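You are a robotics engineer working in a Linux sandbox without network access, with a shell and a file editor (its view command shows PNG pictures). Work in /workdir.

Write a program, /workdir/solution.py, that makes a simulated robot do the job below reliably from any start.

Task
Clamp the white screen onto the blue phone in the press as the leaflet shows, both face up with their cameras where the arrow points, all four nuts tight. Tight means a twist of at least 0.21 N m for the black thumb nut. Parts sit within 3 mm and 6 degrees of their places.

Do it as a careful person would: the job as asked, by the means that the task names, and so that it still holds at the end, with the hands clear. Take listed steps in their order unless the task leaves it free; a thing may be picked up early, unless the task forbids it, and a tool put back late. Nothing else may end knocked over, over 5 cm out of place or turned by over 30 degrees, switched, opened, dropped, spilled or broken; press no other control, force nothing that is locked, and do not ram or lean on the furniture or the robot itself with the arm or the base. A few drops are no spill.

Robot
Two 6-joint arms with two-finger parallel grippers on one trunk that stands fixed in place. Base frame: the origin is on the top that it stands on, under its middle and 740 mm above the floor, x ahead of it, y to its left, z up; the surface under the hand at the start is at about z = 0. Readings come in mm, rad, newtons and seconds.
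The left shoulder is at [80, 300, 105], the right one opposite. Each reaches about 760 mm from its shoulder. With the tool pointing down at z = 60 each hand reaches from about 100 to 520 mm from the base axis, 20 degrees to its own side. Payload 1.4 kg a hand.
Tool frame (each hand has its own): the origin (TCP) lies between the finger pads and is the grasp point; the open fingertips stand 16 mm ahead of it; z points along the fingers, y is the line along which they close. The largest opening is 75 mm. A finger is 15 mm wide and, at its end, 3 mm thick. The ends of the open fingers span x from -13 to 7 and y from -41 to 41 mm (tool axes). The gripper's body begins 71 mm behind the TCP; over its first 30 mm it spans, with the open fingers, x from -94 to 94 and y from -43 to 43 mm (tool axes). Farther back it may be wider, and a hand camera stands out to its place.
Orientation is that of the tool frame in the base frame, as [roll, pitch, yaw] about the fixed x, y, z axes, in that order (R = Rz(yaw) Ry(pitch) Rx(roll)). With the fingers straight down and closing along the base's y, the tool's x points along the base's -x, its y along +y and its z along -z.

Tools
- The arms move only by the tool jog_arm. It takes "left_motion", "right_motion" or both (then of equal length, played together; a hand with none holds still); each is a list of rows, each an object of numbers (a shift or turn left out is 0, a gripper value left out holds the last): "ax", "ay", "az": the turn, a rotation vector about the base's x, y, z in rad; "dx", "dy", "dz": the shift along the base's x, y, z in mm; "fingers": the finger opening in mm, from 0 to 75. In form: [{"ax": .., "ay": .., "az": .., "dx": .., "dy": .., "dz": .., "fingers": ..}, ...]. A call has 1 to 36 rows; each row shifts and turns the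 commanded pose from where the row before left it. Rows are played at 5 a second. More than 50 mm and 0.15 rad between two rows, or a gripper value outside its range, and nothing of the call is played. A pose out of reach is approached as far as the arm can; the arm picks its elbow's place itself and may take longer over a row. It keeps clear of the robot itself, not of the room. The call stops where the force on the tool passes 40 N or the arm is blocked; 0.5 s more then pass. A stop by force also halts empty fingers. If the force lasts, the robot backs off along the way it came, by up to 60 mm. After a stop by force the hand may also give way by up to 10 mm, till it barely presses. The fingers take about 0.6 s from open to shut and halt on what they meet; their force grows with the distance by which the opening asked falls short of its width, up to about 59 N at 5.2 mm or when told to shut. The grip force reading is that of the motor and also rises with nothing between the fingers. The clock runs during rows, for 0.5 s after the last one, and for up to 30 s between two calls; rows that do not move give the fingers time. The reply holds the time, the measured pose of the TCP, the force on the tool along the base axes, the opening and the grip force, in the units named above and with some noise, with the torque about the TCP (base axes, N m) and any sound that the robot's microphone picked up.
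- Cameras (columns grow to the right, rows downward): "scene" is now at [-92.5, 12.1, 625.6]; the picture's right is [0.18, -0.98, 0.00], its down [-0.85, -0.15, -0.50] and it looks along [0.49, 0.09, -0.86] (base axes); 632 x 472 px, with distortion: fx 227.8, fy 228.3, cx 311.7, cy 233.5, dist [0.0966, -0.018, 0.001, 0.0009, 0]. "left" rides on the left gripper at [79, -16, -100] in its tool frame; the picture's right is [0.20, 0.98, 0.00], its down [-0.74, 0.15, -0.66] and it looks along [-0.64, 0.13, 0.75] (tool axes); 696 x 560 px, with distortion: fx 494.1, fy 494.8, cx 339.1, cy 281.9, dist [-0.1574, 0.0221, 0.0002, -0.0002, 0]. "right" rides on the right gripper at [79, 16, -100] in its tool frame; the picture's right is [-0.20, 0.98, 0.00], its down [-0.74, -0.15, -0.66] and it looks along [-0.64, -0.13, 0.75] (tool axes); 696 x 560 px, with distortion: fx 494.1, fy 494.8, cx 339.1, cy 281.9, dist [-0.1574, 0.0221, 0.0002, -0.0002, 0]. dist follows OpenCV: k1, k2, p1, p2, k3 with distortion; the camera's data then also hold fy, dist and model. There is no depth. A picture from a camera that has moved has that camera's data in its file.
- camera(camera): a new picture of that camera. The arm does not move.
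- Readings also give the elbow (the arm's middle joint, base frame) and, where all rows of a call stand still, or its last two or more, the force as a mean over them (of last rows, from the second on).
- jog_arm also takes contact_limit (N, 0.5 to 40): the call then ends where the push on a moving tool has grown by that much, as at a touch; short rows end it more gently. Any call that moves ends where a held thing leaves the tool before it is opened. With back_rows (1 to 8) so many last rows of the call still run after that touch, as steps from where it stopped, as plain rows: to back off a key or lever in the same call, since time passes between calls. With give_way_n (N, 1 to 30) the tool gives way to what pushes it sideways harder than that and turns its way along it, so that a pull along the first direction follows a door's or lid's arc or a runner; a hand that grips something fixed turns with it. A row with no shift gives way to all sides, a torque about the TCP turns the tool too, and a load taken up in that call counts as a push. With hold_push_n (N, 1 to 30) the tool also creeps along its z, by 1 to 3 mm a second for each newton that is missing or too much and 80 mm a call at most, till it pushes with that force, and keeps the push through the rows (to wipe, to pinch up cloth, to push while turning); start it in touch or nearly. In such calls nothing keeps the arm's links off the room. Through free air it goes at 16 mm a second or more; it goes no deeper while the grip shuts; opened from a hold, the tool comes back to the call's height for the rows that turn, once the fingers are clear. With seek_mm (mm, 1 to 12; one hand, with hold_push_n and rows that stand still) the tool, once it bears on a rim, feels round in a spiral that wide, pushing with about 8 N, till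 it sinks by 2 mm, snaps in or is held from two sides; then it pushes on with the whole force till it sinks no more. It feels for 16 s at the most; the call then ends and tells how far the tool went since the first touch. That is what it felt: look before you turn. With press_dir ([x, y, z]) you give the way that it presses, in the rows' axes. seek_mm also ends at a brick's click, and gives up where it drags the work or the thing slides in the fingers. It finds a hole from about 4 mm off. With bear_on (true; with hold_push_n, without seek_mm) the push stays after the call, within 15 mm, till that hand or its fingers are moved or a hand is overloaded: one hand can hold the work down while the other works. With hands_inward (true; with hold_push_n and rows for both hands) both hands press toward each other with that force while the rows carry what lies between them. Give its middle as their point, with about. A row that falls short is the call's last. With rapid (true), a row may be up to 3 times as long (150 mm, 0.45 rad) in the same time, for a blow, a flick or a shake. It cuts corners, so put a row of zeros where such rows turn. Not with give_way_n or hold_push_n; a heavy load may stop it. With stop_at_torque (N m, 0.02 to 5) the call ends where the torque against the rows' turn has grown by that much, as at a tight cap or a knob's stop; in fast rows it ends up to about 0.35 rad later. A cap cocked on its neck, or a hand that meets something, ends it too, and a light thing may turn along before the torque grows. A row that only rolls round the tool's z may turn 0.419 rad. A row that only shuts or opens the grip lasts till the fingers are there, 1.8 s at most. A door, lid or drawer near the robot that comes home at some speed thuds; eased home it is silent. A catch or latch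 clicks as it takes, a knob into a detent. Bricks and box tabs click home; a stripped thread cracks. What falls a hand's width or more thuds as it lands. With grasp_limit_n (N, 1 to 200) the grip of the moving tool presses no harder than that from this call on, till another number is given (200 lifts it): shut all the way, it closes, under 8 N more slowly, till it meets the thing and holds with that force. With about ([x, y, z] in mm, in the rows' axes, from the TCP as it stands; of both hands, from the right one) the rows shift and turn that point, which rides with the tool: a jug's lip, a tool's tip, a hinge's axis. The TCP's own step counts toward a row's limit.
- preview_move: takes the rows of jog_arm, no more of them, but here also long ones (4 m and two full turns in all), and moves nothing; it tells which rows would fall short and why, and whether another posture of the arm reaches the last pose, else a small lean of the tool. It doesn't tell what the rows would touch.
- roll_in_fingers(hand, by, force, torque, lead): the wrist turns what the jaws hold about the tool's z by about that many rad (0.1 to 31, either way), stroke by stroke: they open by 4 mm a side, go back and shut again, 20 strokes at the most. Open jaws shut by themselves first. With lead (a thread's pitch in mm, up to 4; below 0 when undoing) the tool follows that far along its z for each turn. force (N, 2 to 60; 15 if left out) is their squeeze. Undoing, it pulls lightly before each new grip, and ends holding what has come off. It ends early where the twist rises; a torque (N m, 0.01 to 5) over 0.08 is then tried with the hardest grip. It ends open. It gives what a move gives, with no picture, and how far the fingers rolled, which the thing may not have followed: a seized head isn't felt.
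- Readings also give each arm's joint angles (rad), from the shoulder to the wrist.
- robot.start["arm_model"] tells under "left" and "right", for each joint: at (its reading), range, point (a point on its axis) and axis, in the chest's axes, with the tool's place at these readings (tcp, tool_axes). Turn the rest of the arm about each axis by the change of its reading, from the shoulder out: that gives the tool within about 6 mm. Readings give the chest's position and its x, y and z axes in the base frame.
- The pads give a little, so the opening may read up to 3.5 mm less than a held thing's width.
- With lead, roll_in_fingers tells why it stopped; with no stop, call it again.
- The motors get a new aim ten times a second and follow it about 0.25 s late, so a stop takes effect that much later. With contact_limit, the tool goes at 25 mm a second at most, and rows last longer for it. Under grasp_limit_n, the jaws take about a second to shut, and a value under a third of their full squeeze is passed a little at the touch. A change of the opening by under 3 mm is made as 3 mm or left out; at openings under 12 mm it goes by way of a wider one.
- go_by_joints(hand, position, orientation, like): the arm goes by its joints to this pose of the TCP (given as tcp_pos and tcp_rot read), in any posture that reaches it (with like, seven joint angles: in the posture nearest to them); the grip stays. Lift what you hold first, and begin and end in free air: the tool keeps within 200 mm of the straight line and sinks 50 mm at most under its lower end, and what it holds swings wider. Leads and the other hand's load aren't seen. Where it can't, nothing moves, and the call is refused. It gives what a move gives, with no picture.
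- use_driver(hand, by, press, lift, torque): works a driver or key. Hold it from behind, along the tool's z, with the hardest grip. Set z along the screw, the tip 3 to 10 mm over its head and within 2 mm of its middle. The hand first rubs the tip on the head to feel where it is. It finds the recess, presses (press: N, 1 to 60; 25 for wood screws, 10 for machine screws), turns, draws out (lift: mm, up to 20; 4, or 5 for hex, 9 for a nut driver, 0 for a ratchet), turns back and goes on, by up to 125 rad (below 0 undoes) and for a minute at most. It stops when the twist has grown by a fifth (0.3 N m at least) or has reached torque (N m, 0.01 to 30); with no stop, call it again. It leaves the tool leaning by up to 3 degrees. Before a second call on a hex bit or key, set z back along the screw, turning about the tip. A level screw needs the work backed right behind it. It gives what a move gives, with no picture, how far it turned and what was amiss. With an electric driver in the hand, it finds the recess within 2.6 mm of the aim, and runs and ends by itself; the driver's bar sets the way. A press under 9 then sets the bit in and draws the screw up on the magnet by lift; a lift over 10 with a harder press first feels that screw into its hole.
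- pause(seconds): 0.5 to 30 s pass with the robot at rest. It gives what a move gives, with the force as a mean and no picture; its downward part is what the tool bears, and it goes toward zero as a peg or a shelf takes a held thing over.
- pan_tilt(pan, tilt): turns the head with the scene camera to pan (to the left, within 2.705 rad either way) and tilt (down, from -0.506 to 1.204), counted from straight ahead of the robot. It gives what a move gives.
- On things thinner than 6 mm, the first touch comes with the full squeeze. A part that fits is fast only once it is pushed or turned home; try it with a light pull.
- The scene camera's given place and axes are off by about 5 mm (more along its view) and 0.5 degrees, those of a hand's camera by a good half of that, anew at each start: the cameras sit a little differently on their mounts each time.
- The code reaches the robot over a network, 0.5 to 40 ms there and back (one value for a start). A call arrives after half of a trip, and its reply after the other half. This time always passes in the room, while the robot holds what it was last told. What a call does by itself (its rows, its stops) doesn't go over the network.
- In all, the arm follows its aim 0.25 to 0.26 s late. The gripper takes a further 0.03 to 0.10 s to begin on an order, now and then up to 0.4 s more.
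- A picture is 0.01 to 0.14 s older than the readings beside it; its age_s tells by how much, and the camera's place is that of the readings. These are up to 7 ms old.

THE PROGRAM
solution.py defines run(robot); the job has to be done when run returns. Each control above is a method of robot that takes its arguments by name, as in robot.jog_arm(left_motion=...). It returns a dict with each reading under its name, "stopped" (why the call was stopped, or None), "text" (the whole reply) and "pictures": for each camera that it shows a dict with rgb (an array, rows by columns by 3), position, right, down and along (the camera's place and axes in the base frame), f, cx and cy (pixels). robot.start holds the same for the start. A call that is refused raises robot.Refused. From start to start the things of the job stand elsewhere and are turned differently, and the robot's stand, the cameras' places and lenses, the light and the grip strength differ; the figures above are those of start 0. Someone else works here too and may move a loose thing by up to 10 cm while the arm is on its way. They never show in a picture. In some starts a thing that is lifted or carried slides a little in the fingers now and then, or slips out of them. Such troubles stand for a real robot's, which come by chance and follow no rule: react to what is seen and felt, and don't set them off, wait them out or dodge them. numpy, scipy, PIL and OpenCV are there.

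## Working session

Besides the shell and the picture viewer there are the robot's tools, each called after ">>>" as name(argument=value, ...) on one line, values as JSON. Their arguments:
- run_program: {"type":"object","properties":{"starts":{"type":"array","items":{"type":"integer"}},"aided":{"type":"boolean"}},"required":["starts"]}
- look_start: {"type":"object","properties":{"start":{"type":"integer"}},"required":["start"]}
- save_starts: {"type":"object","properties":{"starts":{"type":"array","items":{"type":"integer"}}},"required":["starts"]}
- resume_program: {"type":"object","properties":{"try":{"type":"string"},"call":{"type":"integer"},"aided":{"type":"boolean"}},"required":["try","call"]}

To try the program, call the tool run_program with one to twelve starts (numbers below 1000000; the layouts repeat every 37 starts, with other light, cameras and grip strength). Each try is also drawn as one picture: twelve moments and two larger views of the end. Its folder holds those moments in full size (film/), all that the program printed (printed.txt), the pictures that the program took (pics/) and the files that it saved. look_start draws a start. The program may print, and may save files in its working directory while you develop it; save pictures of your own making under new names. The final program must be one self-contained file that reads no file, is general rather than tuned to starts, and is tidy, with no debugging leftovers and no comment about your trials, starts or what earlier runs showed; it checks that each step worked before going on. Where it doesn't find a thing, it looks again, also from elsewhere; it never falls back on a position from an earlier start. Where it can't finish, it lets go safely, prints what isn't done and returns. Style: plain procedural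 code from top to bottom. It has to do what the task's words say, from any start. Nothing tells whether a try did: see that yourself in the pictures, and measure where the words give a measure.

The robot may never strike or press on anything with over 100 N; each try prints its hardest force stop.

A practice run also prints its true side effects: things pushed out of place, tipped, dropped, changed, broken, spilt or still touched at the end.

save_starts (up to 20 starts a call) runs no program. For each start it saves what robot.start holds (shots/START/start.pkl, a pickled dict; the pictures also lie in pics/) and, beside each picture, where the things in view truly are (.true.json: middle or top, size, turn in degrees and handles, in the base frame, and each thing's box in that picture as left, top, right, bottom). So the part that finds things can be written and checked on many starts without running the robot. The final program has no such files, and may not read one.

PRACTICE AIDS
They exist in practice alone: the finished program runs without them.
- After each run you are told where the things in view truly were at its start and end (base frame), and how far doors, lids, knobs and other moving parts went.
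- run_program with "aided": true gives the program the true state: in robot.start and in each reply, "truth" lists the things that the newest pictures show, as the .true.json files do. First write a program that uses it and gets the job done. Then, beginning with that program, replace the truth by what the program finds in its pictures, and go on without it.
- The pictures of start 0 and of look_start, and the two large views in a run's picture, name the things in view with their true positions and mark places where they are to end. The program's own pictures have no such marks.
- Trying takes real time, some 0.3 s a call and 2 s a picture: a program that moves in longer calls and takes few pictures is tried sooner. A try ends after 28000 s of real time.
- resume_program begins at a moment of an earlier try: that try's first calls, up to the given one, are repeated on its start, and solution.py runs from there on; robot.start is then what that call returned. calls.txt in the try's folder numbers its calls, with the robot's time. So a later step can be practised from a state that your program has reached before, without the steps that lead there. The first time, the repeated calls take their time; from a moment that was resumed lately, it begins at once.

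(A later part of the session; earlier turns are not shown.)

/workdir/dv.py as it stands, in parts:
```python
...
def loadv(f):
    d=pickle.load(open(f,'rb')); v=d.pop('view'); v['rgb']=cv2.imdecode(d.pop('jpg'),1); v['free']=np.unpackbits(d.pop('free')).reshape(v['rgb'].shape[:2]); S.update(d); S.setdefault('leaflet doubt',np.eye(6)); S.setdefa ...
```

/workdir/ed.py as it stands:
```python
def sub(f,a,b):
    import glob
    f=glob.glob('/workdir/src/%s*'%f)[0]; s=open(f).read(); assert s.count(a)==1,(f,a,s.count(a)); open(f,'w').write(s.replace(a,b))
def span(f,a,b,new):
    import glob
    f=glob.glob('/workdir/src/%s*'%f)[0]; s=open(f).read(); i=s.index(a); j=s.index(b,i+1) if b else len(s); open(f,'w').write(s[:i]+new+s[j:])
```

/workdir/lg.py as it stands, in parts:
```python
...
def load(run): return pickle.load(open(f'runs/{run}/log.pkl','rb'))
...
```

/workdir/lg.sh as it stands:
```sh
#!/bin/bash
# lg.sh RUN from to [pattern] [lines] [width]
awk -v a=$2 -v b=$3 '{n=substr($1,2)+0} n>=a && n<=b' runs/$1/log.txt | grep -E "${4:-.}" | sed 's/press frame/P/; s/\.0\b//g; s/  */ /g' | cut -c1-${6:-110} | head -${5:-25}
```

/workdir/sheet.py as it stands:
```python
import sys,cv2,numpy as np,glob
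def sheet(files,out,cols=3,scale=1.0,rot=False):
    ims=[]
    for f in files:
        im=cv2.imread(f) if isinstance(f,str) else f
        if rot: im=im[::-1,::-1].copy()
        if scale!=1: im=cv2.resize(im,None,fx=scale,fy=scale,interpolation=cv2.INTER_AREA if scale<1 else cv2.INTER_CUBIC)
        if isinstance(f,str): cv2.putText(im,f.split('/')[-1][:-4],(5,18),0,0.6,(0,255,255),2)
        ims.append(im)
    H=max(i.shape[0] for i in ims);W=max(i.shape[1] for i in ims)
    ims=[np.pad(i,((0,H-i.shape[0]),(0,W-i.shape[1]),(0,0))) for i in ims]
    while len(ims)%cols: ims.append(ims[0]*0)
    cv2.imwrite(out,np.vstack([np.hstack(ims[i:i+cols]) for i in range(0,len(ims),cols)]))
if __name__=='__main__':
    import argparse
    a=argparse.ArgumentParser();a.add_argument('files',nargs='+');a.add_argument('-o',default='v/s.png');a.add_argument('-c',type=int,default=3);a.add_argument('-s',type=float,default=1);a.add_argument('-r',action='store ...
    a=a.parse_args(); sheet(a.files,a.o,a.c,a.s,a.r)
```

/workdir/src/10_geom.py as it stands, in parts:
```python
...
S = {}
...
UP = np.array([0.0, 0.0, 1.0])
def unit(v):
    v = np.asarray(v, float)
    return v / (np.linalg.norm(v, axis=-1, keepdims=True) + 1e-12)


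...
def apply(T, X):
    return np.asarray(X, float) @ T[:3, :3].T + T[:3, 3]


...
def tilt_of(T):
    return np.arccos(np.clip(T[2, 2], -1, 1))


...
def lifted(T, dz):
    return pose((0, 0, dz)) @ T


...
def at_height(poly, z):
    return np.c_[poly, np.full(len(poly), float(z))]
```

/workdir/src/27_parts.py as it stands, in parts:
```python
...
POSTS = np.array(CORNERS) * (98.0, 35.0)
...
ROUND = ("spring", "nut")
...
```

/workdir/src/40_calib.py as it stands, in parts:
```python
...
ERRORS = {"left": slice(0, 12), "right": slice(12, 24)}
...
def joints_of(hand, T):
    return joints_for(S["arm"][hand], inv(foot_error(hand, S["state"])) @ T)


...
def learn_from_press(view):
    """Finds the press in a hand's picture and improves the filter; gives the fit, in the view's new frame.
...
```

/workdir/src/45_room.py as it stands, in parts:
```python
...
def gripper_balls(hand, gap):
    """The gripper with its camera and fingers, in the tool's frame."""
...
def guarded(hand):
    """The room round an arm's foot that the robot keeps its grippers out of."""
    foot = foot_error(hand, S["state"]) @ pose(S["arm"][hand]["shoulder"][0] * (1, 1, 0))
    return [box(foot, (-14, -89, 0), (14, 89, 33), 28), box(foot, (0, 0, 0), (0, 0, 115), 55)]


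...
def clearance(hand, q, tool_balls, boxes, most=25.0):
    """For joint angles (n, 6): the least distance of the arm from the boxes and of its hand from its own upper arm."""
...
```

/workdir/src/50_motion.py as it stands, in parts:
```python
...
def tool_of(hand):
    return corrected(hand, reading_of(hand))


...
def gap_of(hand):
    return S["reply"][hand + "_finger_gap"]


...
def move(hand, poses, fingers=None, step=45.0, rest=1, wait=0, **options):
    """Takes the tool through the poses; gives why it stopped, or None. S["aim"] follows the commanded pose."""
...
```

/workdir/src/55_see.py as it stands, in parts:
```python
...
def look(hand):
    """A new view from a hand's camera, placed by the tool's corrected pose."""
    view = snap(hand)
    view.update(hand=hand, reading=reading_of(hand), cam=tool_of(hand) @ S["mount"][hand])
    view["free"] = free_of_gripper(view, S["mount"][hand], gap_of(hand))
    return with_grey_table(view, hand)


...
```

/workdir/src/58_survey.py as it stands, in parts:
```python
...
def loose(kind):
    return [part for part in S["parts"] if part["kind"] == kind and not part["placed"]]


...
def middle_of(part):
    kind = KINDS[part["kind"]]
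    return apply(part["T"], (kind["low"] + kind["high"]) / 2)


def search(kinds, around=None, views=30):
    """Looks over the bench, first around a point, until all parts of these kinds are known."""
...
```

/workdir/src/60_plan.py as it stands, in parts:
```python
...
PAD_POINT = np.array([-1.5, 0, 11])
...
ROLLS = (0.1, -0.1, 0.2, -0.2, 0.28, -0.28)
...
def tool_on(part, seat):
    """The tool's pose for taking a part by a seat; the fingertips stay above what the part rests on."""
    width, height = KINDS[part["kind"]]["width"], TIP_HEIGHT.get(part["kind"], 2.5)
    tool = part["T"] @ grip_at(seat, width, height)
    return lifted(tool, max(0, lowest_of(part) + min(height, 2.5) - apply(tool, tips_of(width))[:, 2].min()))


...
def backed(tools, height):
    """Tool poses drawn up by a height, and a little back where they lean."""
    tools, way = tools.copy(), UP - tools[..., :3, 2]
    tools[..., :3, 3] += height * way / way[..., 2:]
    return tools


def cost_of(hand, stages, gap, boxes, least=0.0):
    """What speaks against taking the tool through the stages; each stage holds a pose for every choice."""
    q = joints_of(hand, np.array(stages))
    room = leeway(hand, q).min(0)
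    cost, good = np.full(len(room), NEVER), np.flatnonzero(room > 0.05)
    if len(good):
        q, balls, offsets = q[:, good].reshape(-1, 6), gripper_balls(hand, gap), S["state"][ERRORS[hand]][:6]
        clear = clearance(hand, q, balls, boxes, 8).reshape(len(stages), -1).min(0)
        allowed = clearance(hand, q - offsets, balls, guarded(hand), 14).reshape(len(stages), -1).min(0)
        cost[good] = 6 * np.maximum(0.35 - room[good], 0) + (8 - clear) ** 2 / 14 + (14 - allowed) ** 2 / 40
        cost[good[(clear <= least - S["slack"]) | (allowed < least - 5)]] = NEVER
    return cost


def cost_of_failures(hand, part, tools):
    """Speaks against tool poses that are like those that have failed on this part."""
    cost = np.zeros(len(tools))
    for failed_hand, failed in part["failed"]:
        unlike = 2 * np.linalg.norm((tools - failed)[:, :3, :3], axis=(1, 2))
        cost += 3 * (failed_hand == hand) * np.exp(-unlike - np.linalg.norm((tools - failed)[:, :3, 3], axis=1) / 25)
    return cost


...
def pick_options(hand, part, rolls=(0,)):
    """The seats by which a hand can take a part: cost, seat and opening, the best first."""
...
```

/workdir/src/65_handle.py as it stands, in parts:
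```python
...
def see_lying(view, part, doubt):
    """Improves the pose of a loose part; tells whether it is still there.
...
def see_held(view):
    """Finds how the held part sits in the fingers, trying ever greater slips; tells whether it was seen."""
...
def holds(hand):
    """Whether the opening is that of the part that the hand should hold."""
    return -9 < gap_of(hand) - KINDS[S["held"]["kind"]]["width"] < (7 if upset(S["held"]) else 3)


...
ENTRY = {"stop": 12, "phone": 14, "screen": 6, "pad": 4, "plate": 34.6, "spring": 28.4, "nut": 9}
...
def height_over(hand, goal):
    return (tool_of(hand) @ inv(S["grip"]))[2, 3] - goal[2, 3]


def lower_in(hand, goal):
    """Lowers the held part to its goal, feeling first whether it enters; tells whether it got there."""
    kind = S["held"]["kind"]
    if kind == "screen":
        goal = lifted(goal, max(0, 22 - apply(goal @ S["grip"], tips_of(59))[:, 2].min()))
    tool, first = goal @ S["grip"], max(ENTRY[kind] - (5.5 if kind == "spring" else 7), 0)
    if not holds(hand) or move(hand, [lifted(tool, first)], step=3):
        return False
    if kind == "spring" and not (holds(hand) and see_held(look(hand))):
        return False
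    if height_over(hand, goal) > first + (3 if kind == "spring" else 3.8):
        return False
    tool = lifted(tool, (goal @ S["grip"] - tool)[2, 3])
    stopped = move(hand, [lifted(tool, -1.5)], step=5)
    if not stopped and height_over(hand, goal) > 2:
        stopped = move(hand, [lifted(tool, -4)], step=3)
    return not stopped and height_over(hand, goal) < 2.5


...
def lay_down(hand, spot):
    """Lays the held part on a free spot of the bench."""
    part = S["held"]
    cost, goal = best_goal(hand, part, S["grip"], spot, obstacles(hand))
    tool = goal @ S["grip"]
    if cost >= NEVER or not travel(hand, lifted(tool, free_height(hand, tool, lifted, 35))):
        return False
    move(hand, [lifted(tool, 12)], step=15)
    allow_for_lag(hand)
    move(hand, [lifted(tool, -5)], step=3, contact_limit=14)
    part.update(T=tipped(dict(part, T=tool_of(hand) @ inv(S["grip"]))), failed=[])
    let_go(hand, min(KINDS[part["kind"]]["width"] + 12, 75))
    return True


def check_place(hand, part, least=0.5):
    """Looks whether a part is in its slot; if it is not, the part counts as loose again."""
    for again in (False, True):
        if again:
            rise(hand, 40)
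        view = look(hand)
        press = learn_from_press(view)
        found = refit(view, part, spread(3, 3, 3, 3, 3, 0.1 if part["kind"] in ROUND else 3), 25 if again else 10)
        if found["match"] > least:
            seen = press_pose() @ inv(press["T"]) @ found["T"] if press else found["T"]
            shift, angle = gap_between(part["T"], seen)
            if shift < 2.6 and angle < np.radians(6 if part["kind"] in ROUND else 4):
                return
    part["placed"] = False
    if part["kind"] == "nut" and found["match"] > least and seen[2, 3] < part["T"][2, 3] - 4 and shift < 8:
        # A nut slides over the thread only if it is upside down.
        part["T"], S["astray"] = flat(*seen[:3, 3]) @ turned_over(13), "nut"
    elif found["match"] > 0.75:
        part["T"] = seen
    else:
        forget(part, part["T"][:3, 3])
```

View /workdir/v/s.png

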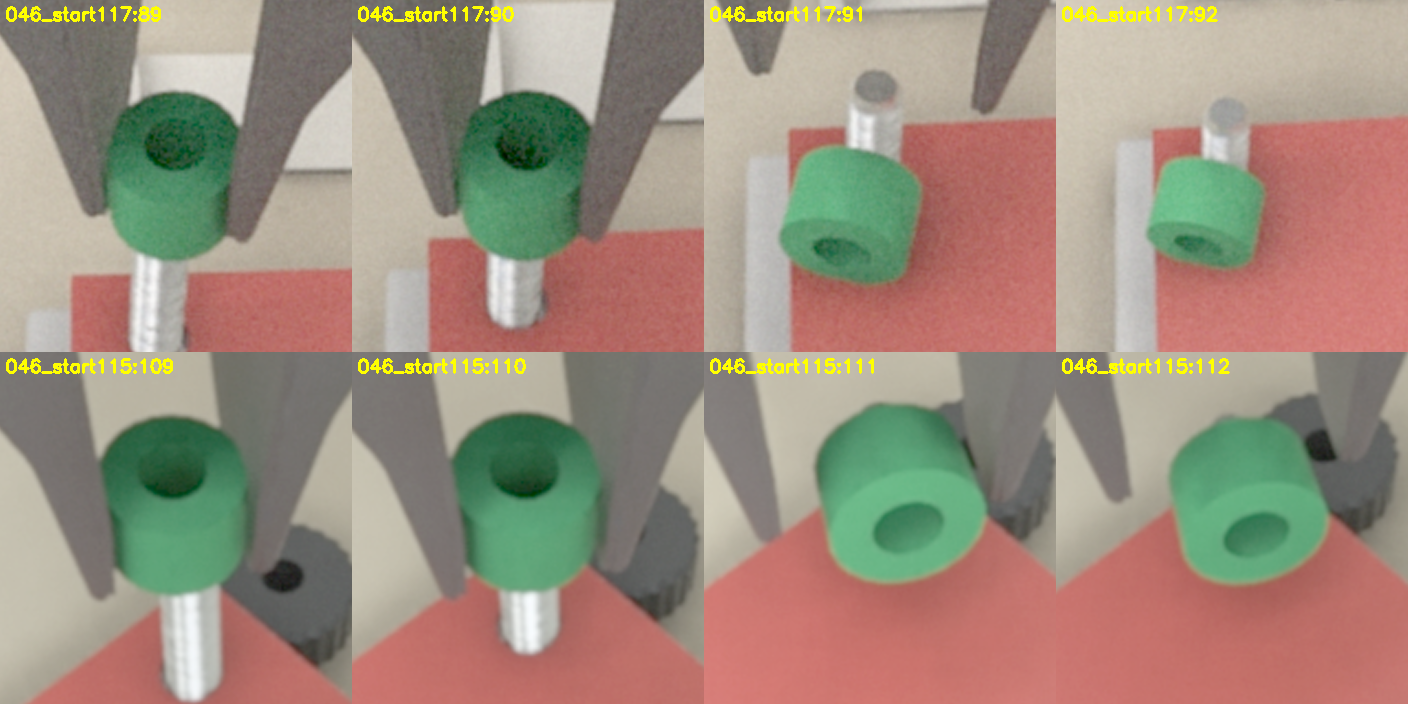

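```bash
cd /workdir && cat > t77.py <<'E'
import re,glob,sys,numpy as np
np.set_printoptions(precision=1,suppress=True,linewidth=200)
R=[]
vec=lambda s,k=0:np.array(re.findall(r'\[([-\d. e]+)\]',s.split(']',1)[1])[k].split(),float)
for f in sorted(glob.glob('runs/0[2345]*/log.txt')):
    n=int(f[5:8])
    if n<int(sys.argv[1]) or 33<=n<=44 or n in(30,31): continue
    L=open(f).read().split('\n'); kind=None
    for i,l in enumerate(L):
        if ' PLAN ' in l: kind=l.split()[3]
        if kind=='spring' and ' settle' in l and ' mv ' in L[i+1] and 'refit spring' in L[i+2] and ('refit' in L[i-2] or 'refit' in L[i-1]) and 'press' in L[i-1]:
            j=i+2
            while 'refit' in L[j+1]: j+=1
            went=' mv ' in L[j+1] and abs(vec(L[j+1])[2])<4.5 and ('PUT True' in L[j+2] or 'PUT True' in L[j+3])
            k=j
            while 'SITS' not in L[k]: k+=1
            R.append((vec(L[i+1])[2]+vec(L[j])[2],vec(L[i+1])[2],vec(L[i+1],1)[2]-vec(l,1)[2],np.hypot(*vec(L[i+1])[:2]),went,went and 'SITS True' in L[k],f[5:-8]+L[i+1].split(']')[0]))
a=np.array([r[:6] for r in R],float); ok=a[:,5]>0
print(len(a),ok.sum()); 
for c,nm in enumerate(['h','miss','dF','lat']): print(nm,np.percentile(a[ok,c],[5,25,50,75,90,95,100]))
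for r in R:
    if not r[5]: print(np.array(r[:6],float),r[6])
E
python t77.py 24; ./lg.sh 046_start117 296 304 "" 12 130
```

```text
324 204
h [-0.5  0.4  0.9  1.6  2.3  2.7  3. ]
miss [-0.6  0.2  0.8  1.4  1.9  2.2  3. ]
dF [-1.6  0.2  1.1  2.2  3.5  4.  11. ]
lat [0.1 0.3 0.5 0.8 1.  1.2 1.9]
[3.5 3.5 6.5 0.6 0.  0. ] 025_start14[340 p101
[3.7 3.6 9.5 0.6 0.  0. ] 025_start14[346 p103
[4.1 4.1 8.1 1.3 0.  0. ] 025_start33[256 p82
[ 4.4  4.3 10.4  1.   0.   0. ] 025_start33[262 p84
[3.3 1.9 6.4 0.9 0.  0. ] 028_start13[248 p77
[4.6 2.2 3.1 0.6 0.  0. ] 028_start13[321 p100
[ 6.2  5.8 10.7  1.1  0.   0. ] 028_start13[332 p104
[6.4 6.3 8.7 1.4 0.  0. ] 028_start13[340 p106
[6.1 6.1 8.  1.7 0.  0. ] 028_start13[348 p108
[ 6.1  6.  10.1  1.9  0.   0. ] 028_start13[356 p110
[6.2 5.4 9.8 0.6 0.  0. ] 028_start13[362 p112
[7.1 6.6 8.8 1.5 0.  0. ] 028_start13[370 p114
[3.6 2.6 8.1 1.3 0.  0. ] 028_start21[298 p98
[4.  3.5 8.7 0.9 0.  0. ] 028_start21[353 p116
[3.7 3.2 9.4 1.8 0.  0. ] 028_start21[361 p118
[4.3 4.1 5.9 1.2 0.  0. ] 028_start21[374 p122
[4.1 4.1 9.6 1.5 0.  0. ] 028_start21[382 p124
[3.8 3.7 8.3 0.9 0.  0. ] 028_start21[389 p126
[4.2 4.1 8.  1.7 0.  0. ] 028_start21[397 p128
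[4.2 4.2 8.7 0.7 0.  0. ] 028_start21[405 p130
[3.7 3.7 5.7 1.3 0.  0. ] 028_start21[413 p132
[3.8 3.2 9.2 1.5 0.  0. ] 028_start21[421 p134
[3.7 3.2 1.4 1.3 0.  0. ] 028_start22[305 p95
[4.2 2.3 7.8 1.3 0.  0. ] 028_start32[234 p74
[3.8 3.7 9.1 1.3 0.  0. ] 028_start32[240 p76
[3.7 3.7 7.9 1.  0.  0. ] 028_start32[273 p87
[3.2 3.1 6.8 1.3 0.  0. ] 028_start32[281 p89
[3.2 3.1 8.5 1.2 0.  0. ] 028_start32[286 p91
[3.4 1.1 0.6 1.5 0.  0. ] 028_start32[292 p93
[5.2 4.8 8.3 1.3 0.  0. ] 028_start35[269 p79
[3.5 3.5 7.6 1.3 0.  0. ] 028_start4[253 p73
[3.5 3.4 9.6 1.4 0.  0. ] 028_start4[260 p75
[3.1 3.1 9.7 1.1 0.  0. ] 028_start4[266 p77
[3.7 2.8 6.4 0.8 0.  0. ] 028_start4[317 p93
[4.6 4.5 5.8 0.5 0.  0. ] 028_start4[349 p102
[3.9 2.6 7.2 0.5 0.  0. ] 028_start4[357 p104
[3.1 2.2 7.7 0.2 0.  0. ] 028_start8[260 p84
[3.8 3.3 7.5 1.6 0.  0. ] 032_start17[279 p86
[3.1 2.5 4.4 1.2 0.  0. ] 032_start17[286 p88
[3.3 2.1 6.9 1.6 0.  0. ] 032_start17[332 p101
[5.2 3.9 5.  2.3 0.  0. ] 032_start17[342 p105
[4.9 3.6 3.9 2.2 0.  0. ] 032_start17[350 p107
[3.  1.7 0.8 1.3 0.  0. ] 032_start17[360 p111
[3.4 2.9 8.2 0.9 0.  0. ] 032_start28[242 p75
[3.8 3.3 7.9 0.9 0.  0. ] 032_start28[250 p77
[3.8 3.6 8.6 1.2 0.  0. ] 032_start28[255 p79
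[3.8 2.7 3.4 1.2 0.  0. ] 032_start28[286 p90
[3.5 3.4 5.1 0.5 0.  0. ] 032_start28[294 p92
[3.4 3.4 8.1 1.3 0.  0. ] 032_start28[299 p94
[3.7 3.4 7.5 1.6 0.  0. ] 032_start28[305 p96
[3.6 2.6 5.1 1.4 0.  0. ] 032_start28[362 p114
[3.4 2.6 8.4 1.4 0.  0. ] 032_start29[305 p87
[4.1 1.3 4.3 1.2 0.  0. ] 032_start29[336 p96
[2.3 0.8 0.1 1.1 1.  0. ] 032_start31[256 p79
[4.9 4.7 6.7 0.8 0.  0. ] 032_start34[278 p80
[4.1 4.1 7.  1.6 0.  0. ] 032_start34[286 p82
[4.1 4.1 8.1 1.4 0.  0. ] 032_start34[292 p84
[3.7 3.5 7.7 0.2 0.  0. ] 032_start36[251 p83
[ 3.9  3.9 10.1  0.9  0.   0. ] 032_start36[256 p85
[ 3.6  3.4 12.1  0.7  0.   0. ] 032_start52[391 p109
[3.4 3.4 8.3 0.9 0.  0. ] 032_start52[399 p111
[ 3.2  3.2 13.   1.2  0.   0. ] 032_start52[406 p113
[ 3.2  3.2 10.5  1.5  0.   0. ] 032_start52[411 p115
[3.4 3.4 3.1 1.4 0.  0. ] 032_start52[418 p117
[3.7 3.7 8.1 1.6 0.  0. ] 032_start52[423 p119
[3.2 3.3 8.3 0.7 0.  0. ] 032_start52[431 p121
[ 3.3  3.2 11.   0.6  0.   0. ] 032_start52[443 p124
[3.3 3.1 6.2 1.  0.  0. ] 032_start52[448 p126
[3.3 3.3 9.  2.1 0.  0. ] 032_start52[456 p128
[3.7 2.  5.5 1.2 0.  0. ] 032_start8[247 p77
[3.  3.1 0.4 0.9 0.  0. ] 045_start100[351 p102
[ 3.8  3.8 11.3  1.1  0.   0. ] 045_start100[358 p104
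[4.1 3.3 6.8 0.9 0.  0. ] 045_start102[331 p97
[3.6 2.3 6.1 1.  0.  0. ] 045_start103[309 p93
[4.4 3.5 9.5 1.6 0.  0. ] 045_start104[314 p98
[3.6 1.3 1.9 1.4 0.  0. ] 045_start105[262 p83
[3.1 2.2 1.  0.8 0.  0. ] 045_start106[384 p129
[4.  3.4 9.7 0.9 0.  0. ] 045_start107[281 p88
[3.5 2.6 4.7 1.2 0.  0. ] 045_start107[287 p90
[ 3.7  3.7 10.8  0.4  0.   0. ] 045_start110[272 p88
[ 4.3  3.4 10.8  1.4  0.   0. ] 045_start110[302 p97
[4.5 4.3 8.9 1.7 0.  0. ] 045_start110[310 p99
[ 4.9  4.8 10.8  1.2  0.   0. ] 045_start110[315 p101
[3.5 3.  9.3 0.8 0.  0. ] 045_start111[271 p83
[3.4 3.5 3.5 0.5 0.  0. ] 045_start111[325 p99
[4.  4.  4.5 0.4 0.  0. ] 045_start111[332 p101
[3.4 3.  9.6 0.8 0.  0. ] 045_start111[337 p103
[3.1 2.6 9.1 1.7 0.  0. ] 045_start111[344 p105
[3.4 1.2 4.3 0.7 0.  0. ] 046_start112[333 p96
[4.6 4.2 6.8 1.1 0.  0. ] 046_start113[327 p108
[3.8 3.6 8.5 0.7 0.  0. ] 046_start113[336 p110
[3.7 3.6 8.7 0.7 0.  0. ] 046_start113[341 p112
[3.2 2.  0.9 0.6 0.  0. ] 046_start114[349 p104
[ 3.3  3.4 10.6  1.5  0.   0. ] 046_start114[378 p111
[ 3.9  3.8 10.3  0.9  0.   0. ] 046_start114[385 p113
[3.6 3.7 8.2 1.  0.  0. ] 046_start114[393 p115
[4.7 2.3 6.6 0.8 0.  0. ] 046_start115[274 p79
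[3.6 2.6 4.9 1.3 0.  0. ] 046_start115[332 p95
[3.3 2.5 8.2 1.2 0.  0. ] 046_start115[341 p97
[3.7 3.1 5.7 0.5 0.  0. ] 046_start115[352 p101
[3.4 2.7 7.2 0.8 0.  0. ] 046_start115[359 p103
[3.5 3.  7.6 2.  0.  0. ] 046_start115[367 p105
[3.2 1.8 5.6 1.7 0.  0. ] 046_start115[375 p107
[ 2.5  2.4 10.2  2.2  1.   0. ] 046_start115[381 p109
[3.2 2.6 1.9 0.5 0.  0. ] 046_start116[324 p95
[3.1 2.3 6.4 1.3 0.  0. ] 046_start117[295 p87
[2.5 2.5 5.4 0.4 1.  0. ] 046_start117[302 p89
[3.2 2.3 6.4 0.7 0.  0. ] 046_start117[347 p101
[3.5 3.2 4.6 1.3 0.  0. ] 046_start117[355 p103
[4.5 1.3 0.9 1.  0.  0. ] 046_start118[319 p95
[3.6 3.  9.4 1.2 0.  0. ] 046_start118[330 p97
[ 3.7  3.4 10.4  1.6  0.   0. ] 046_start118[336 p99
[3.7 4.  6.3 0.7 0.  0. ] 046_start118[393 p115
[3.5 3.3 8.7 0.2 0.  0. ] 046_start119[289 p86
[ 3.2  3.2 10.   0.5  0.   0. ] 046_start119[326 p97
[3.6 3.5 9.9 1.  0.  0. ] 046_start119[336 p99
[3.6 3.2 7.1 1.8 0.  0. ] 046_start119[342 p101
[4.5 1.2 0.8 0.2 0.  0. ] 046_start120[307 p87
[3.1 2.3 7.6 2.  0.  0. ] 046_start123[284 p80
[3.4 2.8 2.5 0.7 0.  0. ] 046_start123[325 p91
[296 p88] refit spring 0.85 192 d [ 0.2 -0. 0.8 -0.4 -2.5 0. ]
[297 p88] mv 1 miss [-0.1 -0.6 -0.8 -0.3 -0.6 -0. ] F [ 2.1 -1.4 -0.1]
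[298 p89] refit spring 0.86 194 d [-0. -0. 0.1 0.2 -0.5 0. ]
[298 p89] press left 0.82 874 (325.5 72 0 y-90 t0)
[301 p89] settle True [-0.4 -0.5 -0.2 -0.2 -0.1 -0.2] F [ 1. -0.8 1. ]
[302 p89] mv 1 miss [-0.4 0.2 2.5 -0.1 0.1 0. ] F [ 2. -0.7 6.4]
[303 p90] refit spring 0.78 175 d [ 0.1 0. -0. -0.1 -0.1 0. ]
[304 p90] mv 1 miss [0.7 0.6 2.1 0. 0.1 0.1] F [-1.9 1.5 4.3]
[304 p90] PUT True
```

```bash
cd /workdir && cat > t78.py <<'E'
from dv import *
import re
R=[]
vec=lambda s,k=0:np.array(re.findall(r'\[([-\d. e]+)\]',s.split(']',1)[1])[k].split(),float)
for f in sorted(glob.glob('runs/0[2345]*/log.txt')):
    n=int(f[5:8])
    if n<int(sys.argv[1]) or 33<=n<=44 or n in(30,31): continue
    L=open(f).read().split('\n'); kind=None
    for i,l in enumerate(L):
        if ' PLAN ' in l: kind=l.split()[3]; nth=0; plan=l
        if kind=='spring' and ' settle' in l and ' mv ' in L[i+1] and 'refit spring' in L[i+2] and 'press' in L[i-1]:
            j=i+2
            while 'refit' in L[j+1]: j+=1
            went=' mv ' in L[j+1] and abs(vec(L[j+1])[2])<4.5 and ('PUT True' in L[j+2] or 'PUT True' in L[j+3])
            k=j
            while 'SITS' not in L[k]: k+=1
            p=re.search(r'p(\d+)',L[i+2]).group(1)
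            try: d=pickle.load(open(f[:-7]+'st/p%s.pkl'%p,'rb'))
            except Exception: continue
            h=d['view']['hand']; T=d['view']['reading']; y=unit(T[:3,1]*(1,1,0)); x=np.cross(y,-UP)
            g=d['grip']; 
            m=vec(l)[:3]
            R.append((went and 'SITS True' in L[k],d['reply'][h+'_finger_gap'],d['reply'][h+'_grip_force'],nth,abs(m@x),abs(m@y),np.degrees(np.pi-tilt_of(T)),apply(g,PAD_POINT)[2],abs(apply(g,PAD_POINT)[0]),vec(L[i+1])[:3]@x,vec(L[i+1])[:3]@y)); nth+=1
a=np.array(R,float); print(len(a))
for c,nm in enumerate(['gap','force','nth','mx','my','lean','padz','padx','ax','ay'],1):
    o=np.argsort(a[:,c],kind='stable'); print(nm,' '.join('%.1f:%.2f'%(a[s,c].mean(),a[s,0].mean()) for s in np.array_split(o,6)))
E
python t78.py 24
```

```text
324
gap 15.4:0.59 15.7:0.56 16.2:0.74 16.7:0.70 17.1:0.44 17.5:0.74
force 3.8:0.78 5.0:0.59 5.9:0.57 6.6:0.57 7.6:0.57 9.3:0.69
nth 0.0:0.80 0.0:0.72 0.0:0.78 0.1:0.65 1.2:0.50 4.0:0.33
mx 0.0:0.67 0.2:0.57 0.3:0.63 0.4:0.65 0.5:0.69 0.8:0.57
my 0.0:0.61 0.1:0.69 0.2:0.67 0.3:0.69 0.4:0.63 0.7:0.50
lean 2.0:0.80 4.0:0.78 7.4:0.57 10.9:0.59 15.9:0.54 24.1:0.50
padz 5.8:0.56 7.4:0.81 8.1:0.72 8.7:0.57 9.3:0.63 10.5:0.48
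padx 0.1:0.59 0.4:0.52 0.6:0.67 0.8:0.69 1.1:0.69 1.7:0.63
ax -0.7:0.89 -0.2:0.96 0.1:0.91 0.4:0.59 0.8:0.35 1.4:0.07
ay -0.8:0.57 -0.4:0.63 -0.1:0.70 0.1:0.67 0.3:0.65 0.8:0.56
```

```bash
cd /workdir && sed -n '/def loadv/,/^def /p' dv.py; cat > t79.py <<'E'
from dv import *
import re, multiprocessing as mp
J=[]
vec=lambda s,k=0:np.array(re.findall(r'\[([-\d. e]+)\]',s.split(']',1)[1])[k].split(),float)
for f in sorted(glob.glob('runs/0[2345]*/log.txt')):
    n=int(f[5:8])
    if n<int(sys.argv[1]) or 33<=n<=44 or n in(30,31): continue
    L=open(f).read().split('\n'); kind=None
    for i,l in enumerate(L):
        if ' PLAN ' in l: kind=l.split()[3]; nth=0
        if kind=='spring' and ' settle' in l and ' mv ' in L[i+1] and 'refit spring' in L[i+2] and 'press' in L[i-1]:
            j=i+2
            while 'refit' in L[j+1]: j+=1
            went=' mv ' in L[j+1] and abs(vec(L[j+1])[2])<4.5 and ('PUT True' in L[j+2] or 'PUT True' in L[j+3])
            k=j
            while 'SITS' not in L[k]: k+=1
            J.append((f[:-7],int(re.search(r'p(\d+)',L[i+2]).group(1)),went and 'SITS True' in L[k],nth)); nth+=1
def one(a):
    run,p,ok,nth=a; out=[ok,nth]
    for n in (p-1,p):
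        v=loadv(run+'st/p%d.pkl'%n); h=v['hand']
        if not see_held(v): return None
        r=learn_from_press(v)
        if r is None: return None
        T=tool_of(h); sp=T@inv(S['grip']); posts=apply(r['T'],at_height(POSTS,68)); post=posts[np.argmin(np.linalg.norm(posts-sp[:3,3],axis=1))]
        y=unit(T[:3,1]*(1,1,0)); x=np.cross(y,-UP); d=sp[:3,3]-post
        out+=[d@x,d@y,d[2],np.degrees(sp[:3,2]@x),np.degrees(sp[:3,2]@y)]
    return out+[np.degrees(T[:3,2]@x),h=='left',gap_of(h),apply(S['grip'],PAD_POINT)[2]]
with mp.Pool(2) as p: R=[r for r in p.map(one,J) if r]
np.save('spr.npy',np.array(R,float)); print(len(J),len(R))
E
python t79.py 28; python - <<'E'
import numpy as np
np.set_printoptions(precision=2,suppress=True,linewidth=200)
a=np.load('/workdir/spr.npy')
for nm,s in (('ok',a[:,0]>0),('fail',a[:,0]==0)):
    for h in (0,1):
        m=s&(a[:,13]==h); print(nm,h,m.sum(),'mean',a[m,2:].mean(0),'\n      sd',a[m,2:].std(0))
E
```

```text
def loadv(f):
    d=pickle.load(open(f,'rb')); v=d.pop('view'); v['rgb']=cv2.imdecode(d.pop('jpg'),1); v['free']=np.unpackbits(d.pop('free')).reshape(v['rgb'].shape[:2]); S.update(d); S.setdefault('leaflet doubt',np.eye(6)); S.setdefault('astray',None); S.setdefault('slack',0); v['img']=cv2.GaussianBlur(v['rgb'].astype(np.float32),(0,0),0.7)*(150/S['table'][v['hand']]).astype(np.float32); return v
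300 300
ok 0 145 mean [ 0.26  0.05  8.5   0.26  0.05 -0.23  0.01 -4.43  0.86 -0.02 -5.56  0.   16.5   8.09] 
      sd [ 0.88  0.97  2.17  1.32  0.52  0.44  0.33  1.12  2.09  0.6  10.75  0.    0.78  1.65]
ok 1 39 mean [ 0.19 -0.11  8.84  0.09  0.01 -0.25  0.07 -4.2   1.45 -0.21 -7.84  1.   16.35  7.89] 
      sd [0.91 0.79 2.45 0.82 0.4  0.49 0.35 1.13 2.89 0.62 9.15 0.   0.71 1.56]
fail 0 102 mean [ 0.27 -0.04  6.97  0.44 -0.08  0.79 -0.12 -1.14  1.69  0.18 -5.87  0.   16.48  7.93] 
      sd [ 1.08  0.95  2.45  1.03  0.64  0.73  0.84  0.94  2.69  1.09 12.67  0.    0.74  1.67]
fail 1 14 mean [ 0.17 -0.26  7.64  0.42 -0.11  0.46 -0.13 -1.39  1.34 -0.18 -8.53  1.   16.04  7.24] 
      sd [1.25 0.92 2.5  1.14 0.45 0.71 0.75 0.48 1.87 0.53 5.64 0.   0.61 1.6 ]
```

```bash
cd /workdir && sed -i 's/abs(m@x),abs(m@y)/m@x,m@y/' t78.py && cat >> t78.py <<'E'
for lo,hi in((0,0),(1,2),(3,3),(4,4),(5,6)):
    b=a[(a[:,3]>=lo)&(a[:,3]<=hi)]; o=np.argsort(b[:,4]); print(lo,hi,len(b),' '.join('%.1f:%.2f'%(b[s,4].mean(),b[s,0].mean()) for s in np.array_split(o,6 if lo==0 else 3 if lo==1 else 1)))
E
python t78.py 24 | sed -n '5,6p;12,20p'
```

```text
mx -0.6:0.65 -0.2:0.61 -0.0:0.67 0.2:0.56 0.3:0.67 0.7:0.63
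my -0.6:0.54 -0.2:0.63 -0.1:0.67 0.1:0.61 0.3:0.76 0.6:0.57
0 0 209 -0.6:0.74 -0.2:0.77 0.0:0.77 0.2:0.74 0.4:0.74 0.7:0.71
1 2 76 -0.5:0.54 -0.0:0.44 0.4:0.36
3 3 16 0.1:0.50
4 4 7 0.1:0.43
5 6 8 -0.3:0.00
```

```bash
cd /workdir && python - <<'E'
from ed import *
sub('65','''    tool, first = goal @ S["grip"], max(ENTRY[kind] - (5.5 if kind == "spring" else 7), 0)
    if not holds(hand) or move(hand, [lifted(tool, first)], step=3):
        return False
    if kind == "spring" and not (holds(hand) and see_held(look(hand))):
        return False
    if height_over(hand, goal) > first + (3 if kind == "spring" else 3.8):
        return False
''','''    tool = goal @ S["grip"]
    for depth, lag in ((5.5, 3), (10, 3.8)) if kind == "spring" else ((7, 3.8),):
        height = max(ENTRY[kind] - depth, 0)
        if not holds(hand) or move(hand, [lifted(tool, height)], step=3):
            return False
        if kind == "spring" and not (holds(hand) and see_held(look(hand)) and tilt_of(S["held"]["T"]) < 0.3):
            return False
        if height_over(hand, goal) > height + lag:
            return False
''')
sub('65','''    """Lowers the held part to its goal, feeling first whether it enters; tells whether it got there."""
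''','''    """Lowers the held part to its goal, feeling first whether it enters; tells whether it got there.

    A spring that misses its post gives way in the fingers, so it is looked at on the way down.
    """
''')
sub('65','''            if shift < 2.6 and angle < np.radians(6 if part["kind"] in ROUND else 4):''','''            if (shift < 3.6 and angle < 0.105) if part["kind"] in ROUND else (shift < 2.6 and angle < 0.07):''')
E
cat > t80.py <<'E'
from dv import *
import re
for f in sorted(glob.glob('runs/0[2345]*/log.txt')):
    if int(f[5:8])<28: continue
    L=open(f).read().split('\n'); done=set()
    for l in L:
        if 'meet the robot' in l:
            p=int(re.search(r'p(\d+)',l).group(1))
            if p in done: continue
            done.add(p); v=loadv(f[:-7]+'st/p%d.pkl'%p); h=v['hand']
            c=[q for q in S['parts'] if q['failed'] and not q['placed']]
            if not c or S['held'] is not None: print(f[5:-8],p,'held/none',l[-75:]); continue
            part=min(c,key=lambda q:np.linalg.norm(middle_of(q)-tool_of(h)[:3,3])); T=part['failed'][-1][1]
            q=joints_of(h,np.array([backed(T,z) for z in (0,14,40)])); off=S['state'][ERRORS[h]][:6]
            b=gripper_balls(h,gap_of(h)); print(f[5:-8],p,h,part['kind'],middle_of(part).round(),[clearance(h,q-off,b,[g],40).round() for g in guarded(h)],l[l.find('short'):][:40])
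E
python t80.py | cut -c1-190
```

```text
028_start35 116 right nut [ 127. -245.    6.] [array([11., 13., 19.]), array([10., 12., 15.])] short by 28.0 mm and 0.0 rad)"]
032_start17 96 right spring [ 159. -287.    5.] [array([28., 30., 26.]), array([11., 12., 14.])] short by 15.0 mm and 0.0 rad)"]
032_start8 122 right nut [ 114. -382.    8.] [array([3., 4., 9.]), array([ 6., 11., 14.])] short by 30.0 mm and 0.0 rad)"]
032_start8 123 right nut [ 112. -380.    8.] [array([1., 2., 8.]), array([ 5.,  8., 11.])] short by 33.0 mm and 0.0 rad)"]
032_start8 124 right nut [ 112. -380.    9.] [array([-1.,  0.,  5.]), array([1., 1., 3.])] short by 20.0 mm and 0.0 rad)"]
032_start8 125 right nut [ 112. -381.    8.] [array([-0.,  1.,  6.]), array([-2., -1.,  0.])] short by 19.0 mm and 0.0 rad)"]
036_start15 16 right stop [ 99. 155.   7.] [array([40., 40., 40.]), array([40., 40., 40.])] short by 3.0 mm and 0.0 rad)"]
036_start15 24 right stop [ 99. 155.   6.] [array([40., 40., 40.]), array([40., 40., 40.])] short by 4.0 mm and 0.0 rad)"]
041_start4 76 right pad [ 11. 165.   6.] [array([40., 40., 40.]), array([40., 40., 40.])] short by 6.0 mm and 0.0 rad)"]
041_start4 77 left pad [  9. 164.   6.] [array([ 7., 15., 22.]), array([33., 32., 29.])] short by 4.0 mm and 0.017 rad)"]
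046_start115 62 right pad [ 12. 165.   7.] [array([40., 40., 40.]), array([40., 40., 40.])] short by 6.0 mm and 0.0 rad)"]
046_start119 124 right nut [ 115. -382.    8.] [array([ 3.,  5., 10.]), array([ 6., 11., 15.])] short by 26.0 mm and 0.0 rad)"]
046_start119 125 right nut [ 112. -380.    8.] [array([-1.,  0.,  5.]), array([1., 1., 3.])] short by 25.0 mm and 0.0 rad)"]
046_start119 126 right nut [ 113. -380.    7.] [array([1., 2., 7.]), array([-0.,  0.,  2.])] short by 14.0 mm and 0.0 rad)"]
046_start119 127 right nut [ 111. -381.    8.] [array([0., 1., 7.]), array([ 6.,  9., 11.])] short by 27.0 mm and 0.0 rad)"]
046_start119 131 right nut [ 118. -386.    7.] [array([4., 5., 9.]), array([4., 5., 6.])] short by 4.0 mm and 0.0 rad)"]
046_start119 132 right nut [ 115. -384.    7.] [array([ 4.,  5., 11.]), array([ 8., 13., 17.])] short by 7.0 mm and 0.0 rad)"]
046_start119 133 right nut [ 115. -383.    8.] [array([2., 3., 8.]), array([5., 6., 8.])] short by 8.0 mm and 0.0 rad)"]
046_start119 134 right nut [ 117. -384.    8.] [array([ 4.,  5., 10.]), array([3., 4., 5.])] short by 11.0 mm and 0.0 rad)"]
046_start119 135 right nut [ 116. -385.    8.] [array([-2.,  1.,  8.]), array([1., 3., 6.])] short by 36.0 mm and 0.0 rad)"]
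```

```bash
cd /workdir && cat > t81.py <<'E'
from dv import *
import inspect
src=open('src/60_plan.py').read()
a=src.index('def cost_of('); b=src.index('def cost_of_failures')
def show(h,part,seat,gap):
    T=tool_on(part,seat); q=joints_of(h,np.array([backed(T,z) for z in (0,14,40)])); off=S['state'][ERRORS[h]][:6]
    return [clearance(h,q-off,gripper_balls(h,gap),[g],40).round().min() for g in guarded(h)]
for run,p in (('046_start119',124),('046_start119',135),('032_start8',122)):
    v=loadv(f'runs/{run}/st/p{p}.pkl'); part=min(loose('nut'),key=lambda q:np.linalg.norm(middle_of(q)[:2]-(114,-382)))
    part['failed']=[]; see_lying(v,part,6)
    print(run,p,middle_of(part),'good:',show('right',part,(0,0,0,-0.26,0.2),46),show('right',part,(0,0,6.02,-0.13,0.28),46))
    for k in ('40','15','8'):
        exec(src[a:b].replace('** 2 / 40','** 2 / '+k))
        o=pick_options('right',part,(0,)+ROLLS)[:3]
        print('  ',k,[(round(c,1),s[2:].round(2).tolist(),g,show('right',part,s,g)) for c,s,g in o])
E
python t81.py | sed 's/np.float64//g; s/np.int64//g; s/[()]//g'; grep -h "PLAN nut\|TAKE" runs/032_start8/log.txt | tail -14 | cut -c1-120
```

```text
046_start119 124 [ 112.17 -379.76    7.89] good: [0.0, 15.0] [-1.0, 11.0]
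   40 [7.0, [0.0, -0.13, 0.1], 46, [1.0, 5.0], 7.8, [0.0, 0.0, 0.1], 46, [-1.0, 1.0], 8.5, [0.0, -0.13, 0.2], 46, [-0.0, 12.0]]
   15 [7.0, [0.0, -0.13, 0.1], 46, [1.0, 5.0], 7.8, [0.0, 0.0, 0.1], 46, [-1.0, 1.0], 8.5, [0.0, -0.13, 0.2], 46, [-0.0, 12.0]]
   8 [7.0, [0.0, -0.13, 0.1], 46, [1.0, 5.0], 7.8, [0.0, 0.0, 0.1], 46, [-1.0, 1.0], 8.5, [0.0, -0.13, 0.2], 46, [-0.0, 12.0]]
046_start119 135 [ 115.12 -384.86    8.71] good: [3.0, 21.0] [5.0, 15.0]
   40 [4.3, [0.0, -0.13, 0.1], 46, [4.0, 9.0], 5.4, [0.0, 0.0, 0.1], 46, [2.0, 6.0], 6.2, [0.26, -0.13, 0.0], 40, [2.0, 2.0]]
   15 [4.3, [0.0, -0.13, 0.1], 46, [4.0, 9.0], 5.4, [0.0, 0.0, 0.1], 46, [2.0, 6.0], 6.2, [0.26, -0.13, 0.0], 40, [2.0, 2.0]]
   8 [4.3, [0.0, -0.13, 0.1], 46, [4.0, 9.0], 5.4, [0.0, 0.0, 0.1], 46, [2.0, 6.0], 6.2, [0.26, -0.13, 0.0], 40, [2.0, 2.0]]
032_start8 122 [ 111.91 -379.19    8.59] good: [-0.0, 15.0] [-1.0, 10.0]
   40 [6.7, [0.0, -0.13, 0.1], 46, [1.0, 4.0], 7.9, [0.0, 0.0, 0.1], 46, [-1.0, 0.0], 8.4, [0.0, -0.13, 0.2], 46, [-0.0, 11.0]]
   15 [6.7, [0.0, -0.13, 0.1], 46, [1.0, 4.0], 7.9, [0.0, 0.0, 0.1], 46, [-1.0, 0.0], 8.4, [0.0, -0.13, 0.2], 46, [-0.0, 11.0]]
   8 [6.7, [0.0, -0.13, 0.1], 46, [1.0, 4.0], 7.9, [0.0, 0.0, 0.1], 46, [-1.0, 0.0], 8.4, [0.0, -0.13, 0.2], 46, [-0.0, 11.0]]
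[372 p114] PLAN nut right slot 2 cost 0.6 seat [0.0, 0.0, 6.02, -0.13, 0.0] gap 46 at (196.1 -249.5 -0.3 y0.1 t0.0)
[381 p117] TAKE True gap 28.6 grip 22.9
[401 p121] PLAN nut right slot None cost 5.8 seat [0.0, 0.0, 0.0, -0.13, 0.1] gap 46 at (113.8 -382.1 1.4 y0.1 t0.1)
[405 p122] TAKE False gap 45.6 grip 0.1
[405 p122] PLAN nut right slot None cost 10.0 seat [0.0, 0.0, 0.0, -0.13, 0.1] gap 46 at (111.7 -379.9 1.9 y0.1 t0.1)
[409 p123] TAKE False gap 45.6 grip 0.1
[409 p123] PLAN nut right slot None cost 12.4 seat [0.0, 0.0, 0.0, 0.0, 0.1] gap 46 at (111.7 -379.8 2.4 y0.1 t0.1)
[413 p124] TAKE False gap 45.6 grip 0.1
[413 p124] PLAN nut right slot 3 cost 15.1 seat [0.0, 0.0, 0.26, -0.13, 0.0] gap 36 at (112.3 -380.7 1.7 y0.1 t0.1)
[417 p125] TAKE False gap 37.7 grip 0.0
[417 p125] PLAN nut right slot None cost 15.3 seat [0.0, 0.0, 0.0, -0.26, 0.2] gap 46 at (111.3 -381.1 1.9 y0.1 t0.0)
[427 p128] TAKE True gap 30.1 grip 22.6
[432 p128] PLAN nut right slot 3 cost 0.9 seat [0.0, 0.0, 0.0, -0.13, 0.0] gap 46 at (211.8 -239.3 0.0 y-24.3 t0.0)
[441 p131] TAKE True gap 28.7 grip 22.9
```

```bash
cd /workdir && cat mk.sh && wc -l src/* && grep -n "def guarded" -A25 src/45_room*
```

```text
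#!/bin/bash
cat src/[0-9]*.py "$@" > solution.py; python3 -c "import ast;ast.parse(open('solution.py').read())" && wc -l solution.py
   106 src/10_geom.py
    73 src/15_arm.py
    85 src/20_edges.py
    42 src/25_hand.py
   114 src/27_parts.py
   164 src/30_fit.py
    92 src/35_colour.py
   134 src/40_calib.py
   174 src/45_room.py
   110 src/50_motion.py
   256 src/55_see.py
   187 src/58_survey.py
   279 src/60_plan.py
   276 src/65_handle.py
   133 src/70_screw.py
    97 src/80_main.py
  2322 total
74:def guarded(hand):
75-    """The room round an arm's foot that the robot keeps its grippers out of."""
76-    foot = foot_error(hand, S["state"]) @ pose(S["arm"][hand]["shoulder"][0] * (1, 1, 0))
77-    return [box(foot, (-14, -89, 0), (14, 89, 33), 28), box(foot, (0, 0, 0), (0, 0, 115), 55)]
78-
79-
80-def obstacles(hand, leaving=(), passing=False):
81-    """All that a hand must keep clear of; in passing, the press counts as a block as high as its posts.
82-
83-    A hand leaves its parking place only when the other one is parked.
84-    """
85-    P = press_pose()
86-    boxes = fixed_boxes() + [box(P, (-143, -12, 0), (143, 12, 9)), box(P, (-120, -60, 0), (120, 60, SLAB_TOP))]
87-    boxes += [box(P, (*(post - 1), 0), (*(post + 1), POST_TOP - 3), 3) for post in POSTS]
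88-    boxes += [box(P, (*(pin - 2), 0), (*(pin + 2), PIN_TOP - 1), 1) for pin in PINS]
89-    boxes += [box(P @ T, (x - 2, -20, 0), (x + 2, 20, STAND[1][2])) for T in STANDS for x in (-38, 38)]
90-    if passing:
91-        boxes += [box(P, (-104, -41, 0), (104, 41, POST_TOP)), box(P, (-2000, -2000, -100), (2000, 2000, 20))]
92-        boxes += guarded("left") + guarded("right")
93-    for part in S["parts"]:
94-        if part is not S["held"] and not any(part is other for other in leaving):
95-            boxes += part_boxes(part)
96-    other = other_hand(hand)
97-    q = PARKED if S["parked"][hand] else joints_now(other)
98-    balls = arm_balls(other, q[None], gripper_balls(other, 75))[0]
99-    return boxes + [box(pose(b[:3]), (0, 0, 0), (0, 0, 0), b[3] + 25) for b in balls[(balls[:, 3] > 14)]]
```

```bash
cd /workdir && grep -n "guarded" src/*.py; ./mk.sh dev/dbg.py
```

```text
src/45_room.py:74:def guarded(hand):
src/45_room.py:92:        boxes += guarded("left") + guarded("right")
src/58_survey.py:14:    return q[clearance(hand, q, gripper_balls(hand, 75), fixed_boxes() + guarded(hand)) > 22]
src/60_plan.py:108:        allowed = clearance(hand, q - offsets, balls, guarded(hand), 14).reshape(len(stages), -1).min(0)
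2394 solution.py
```

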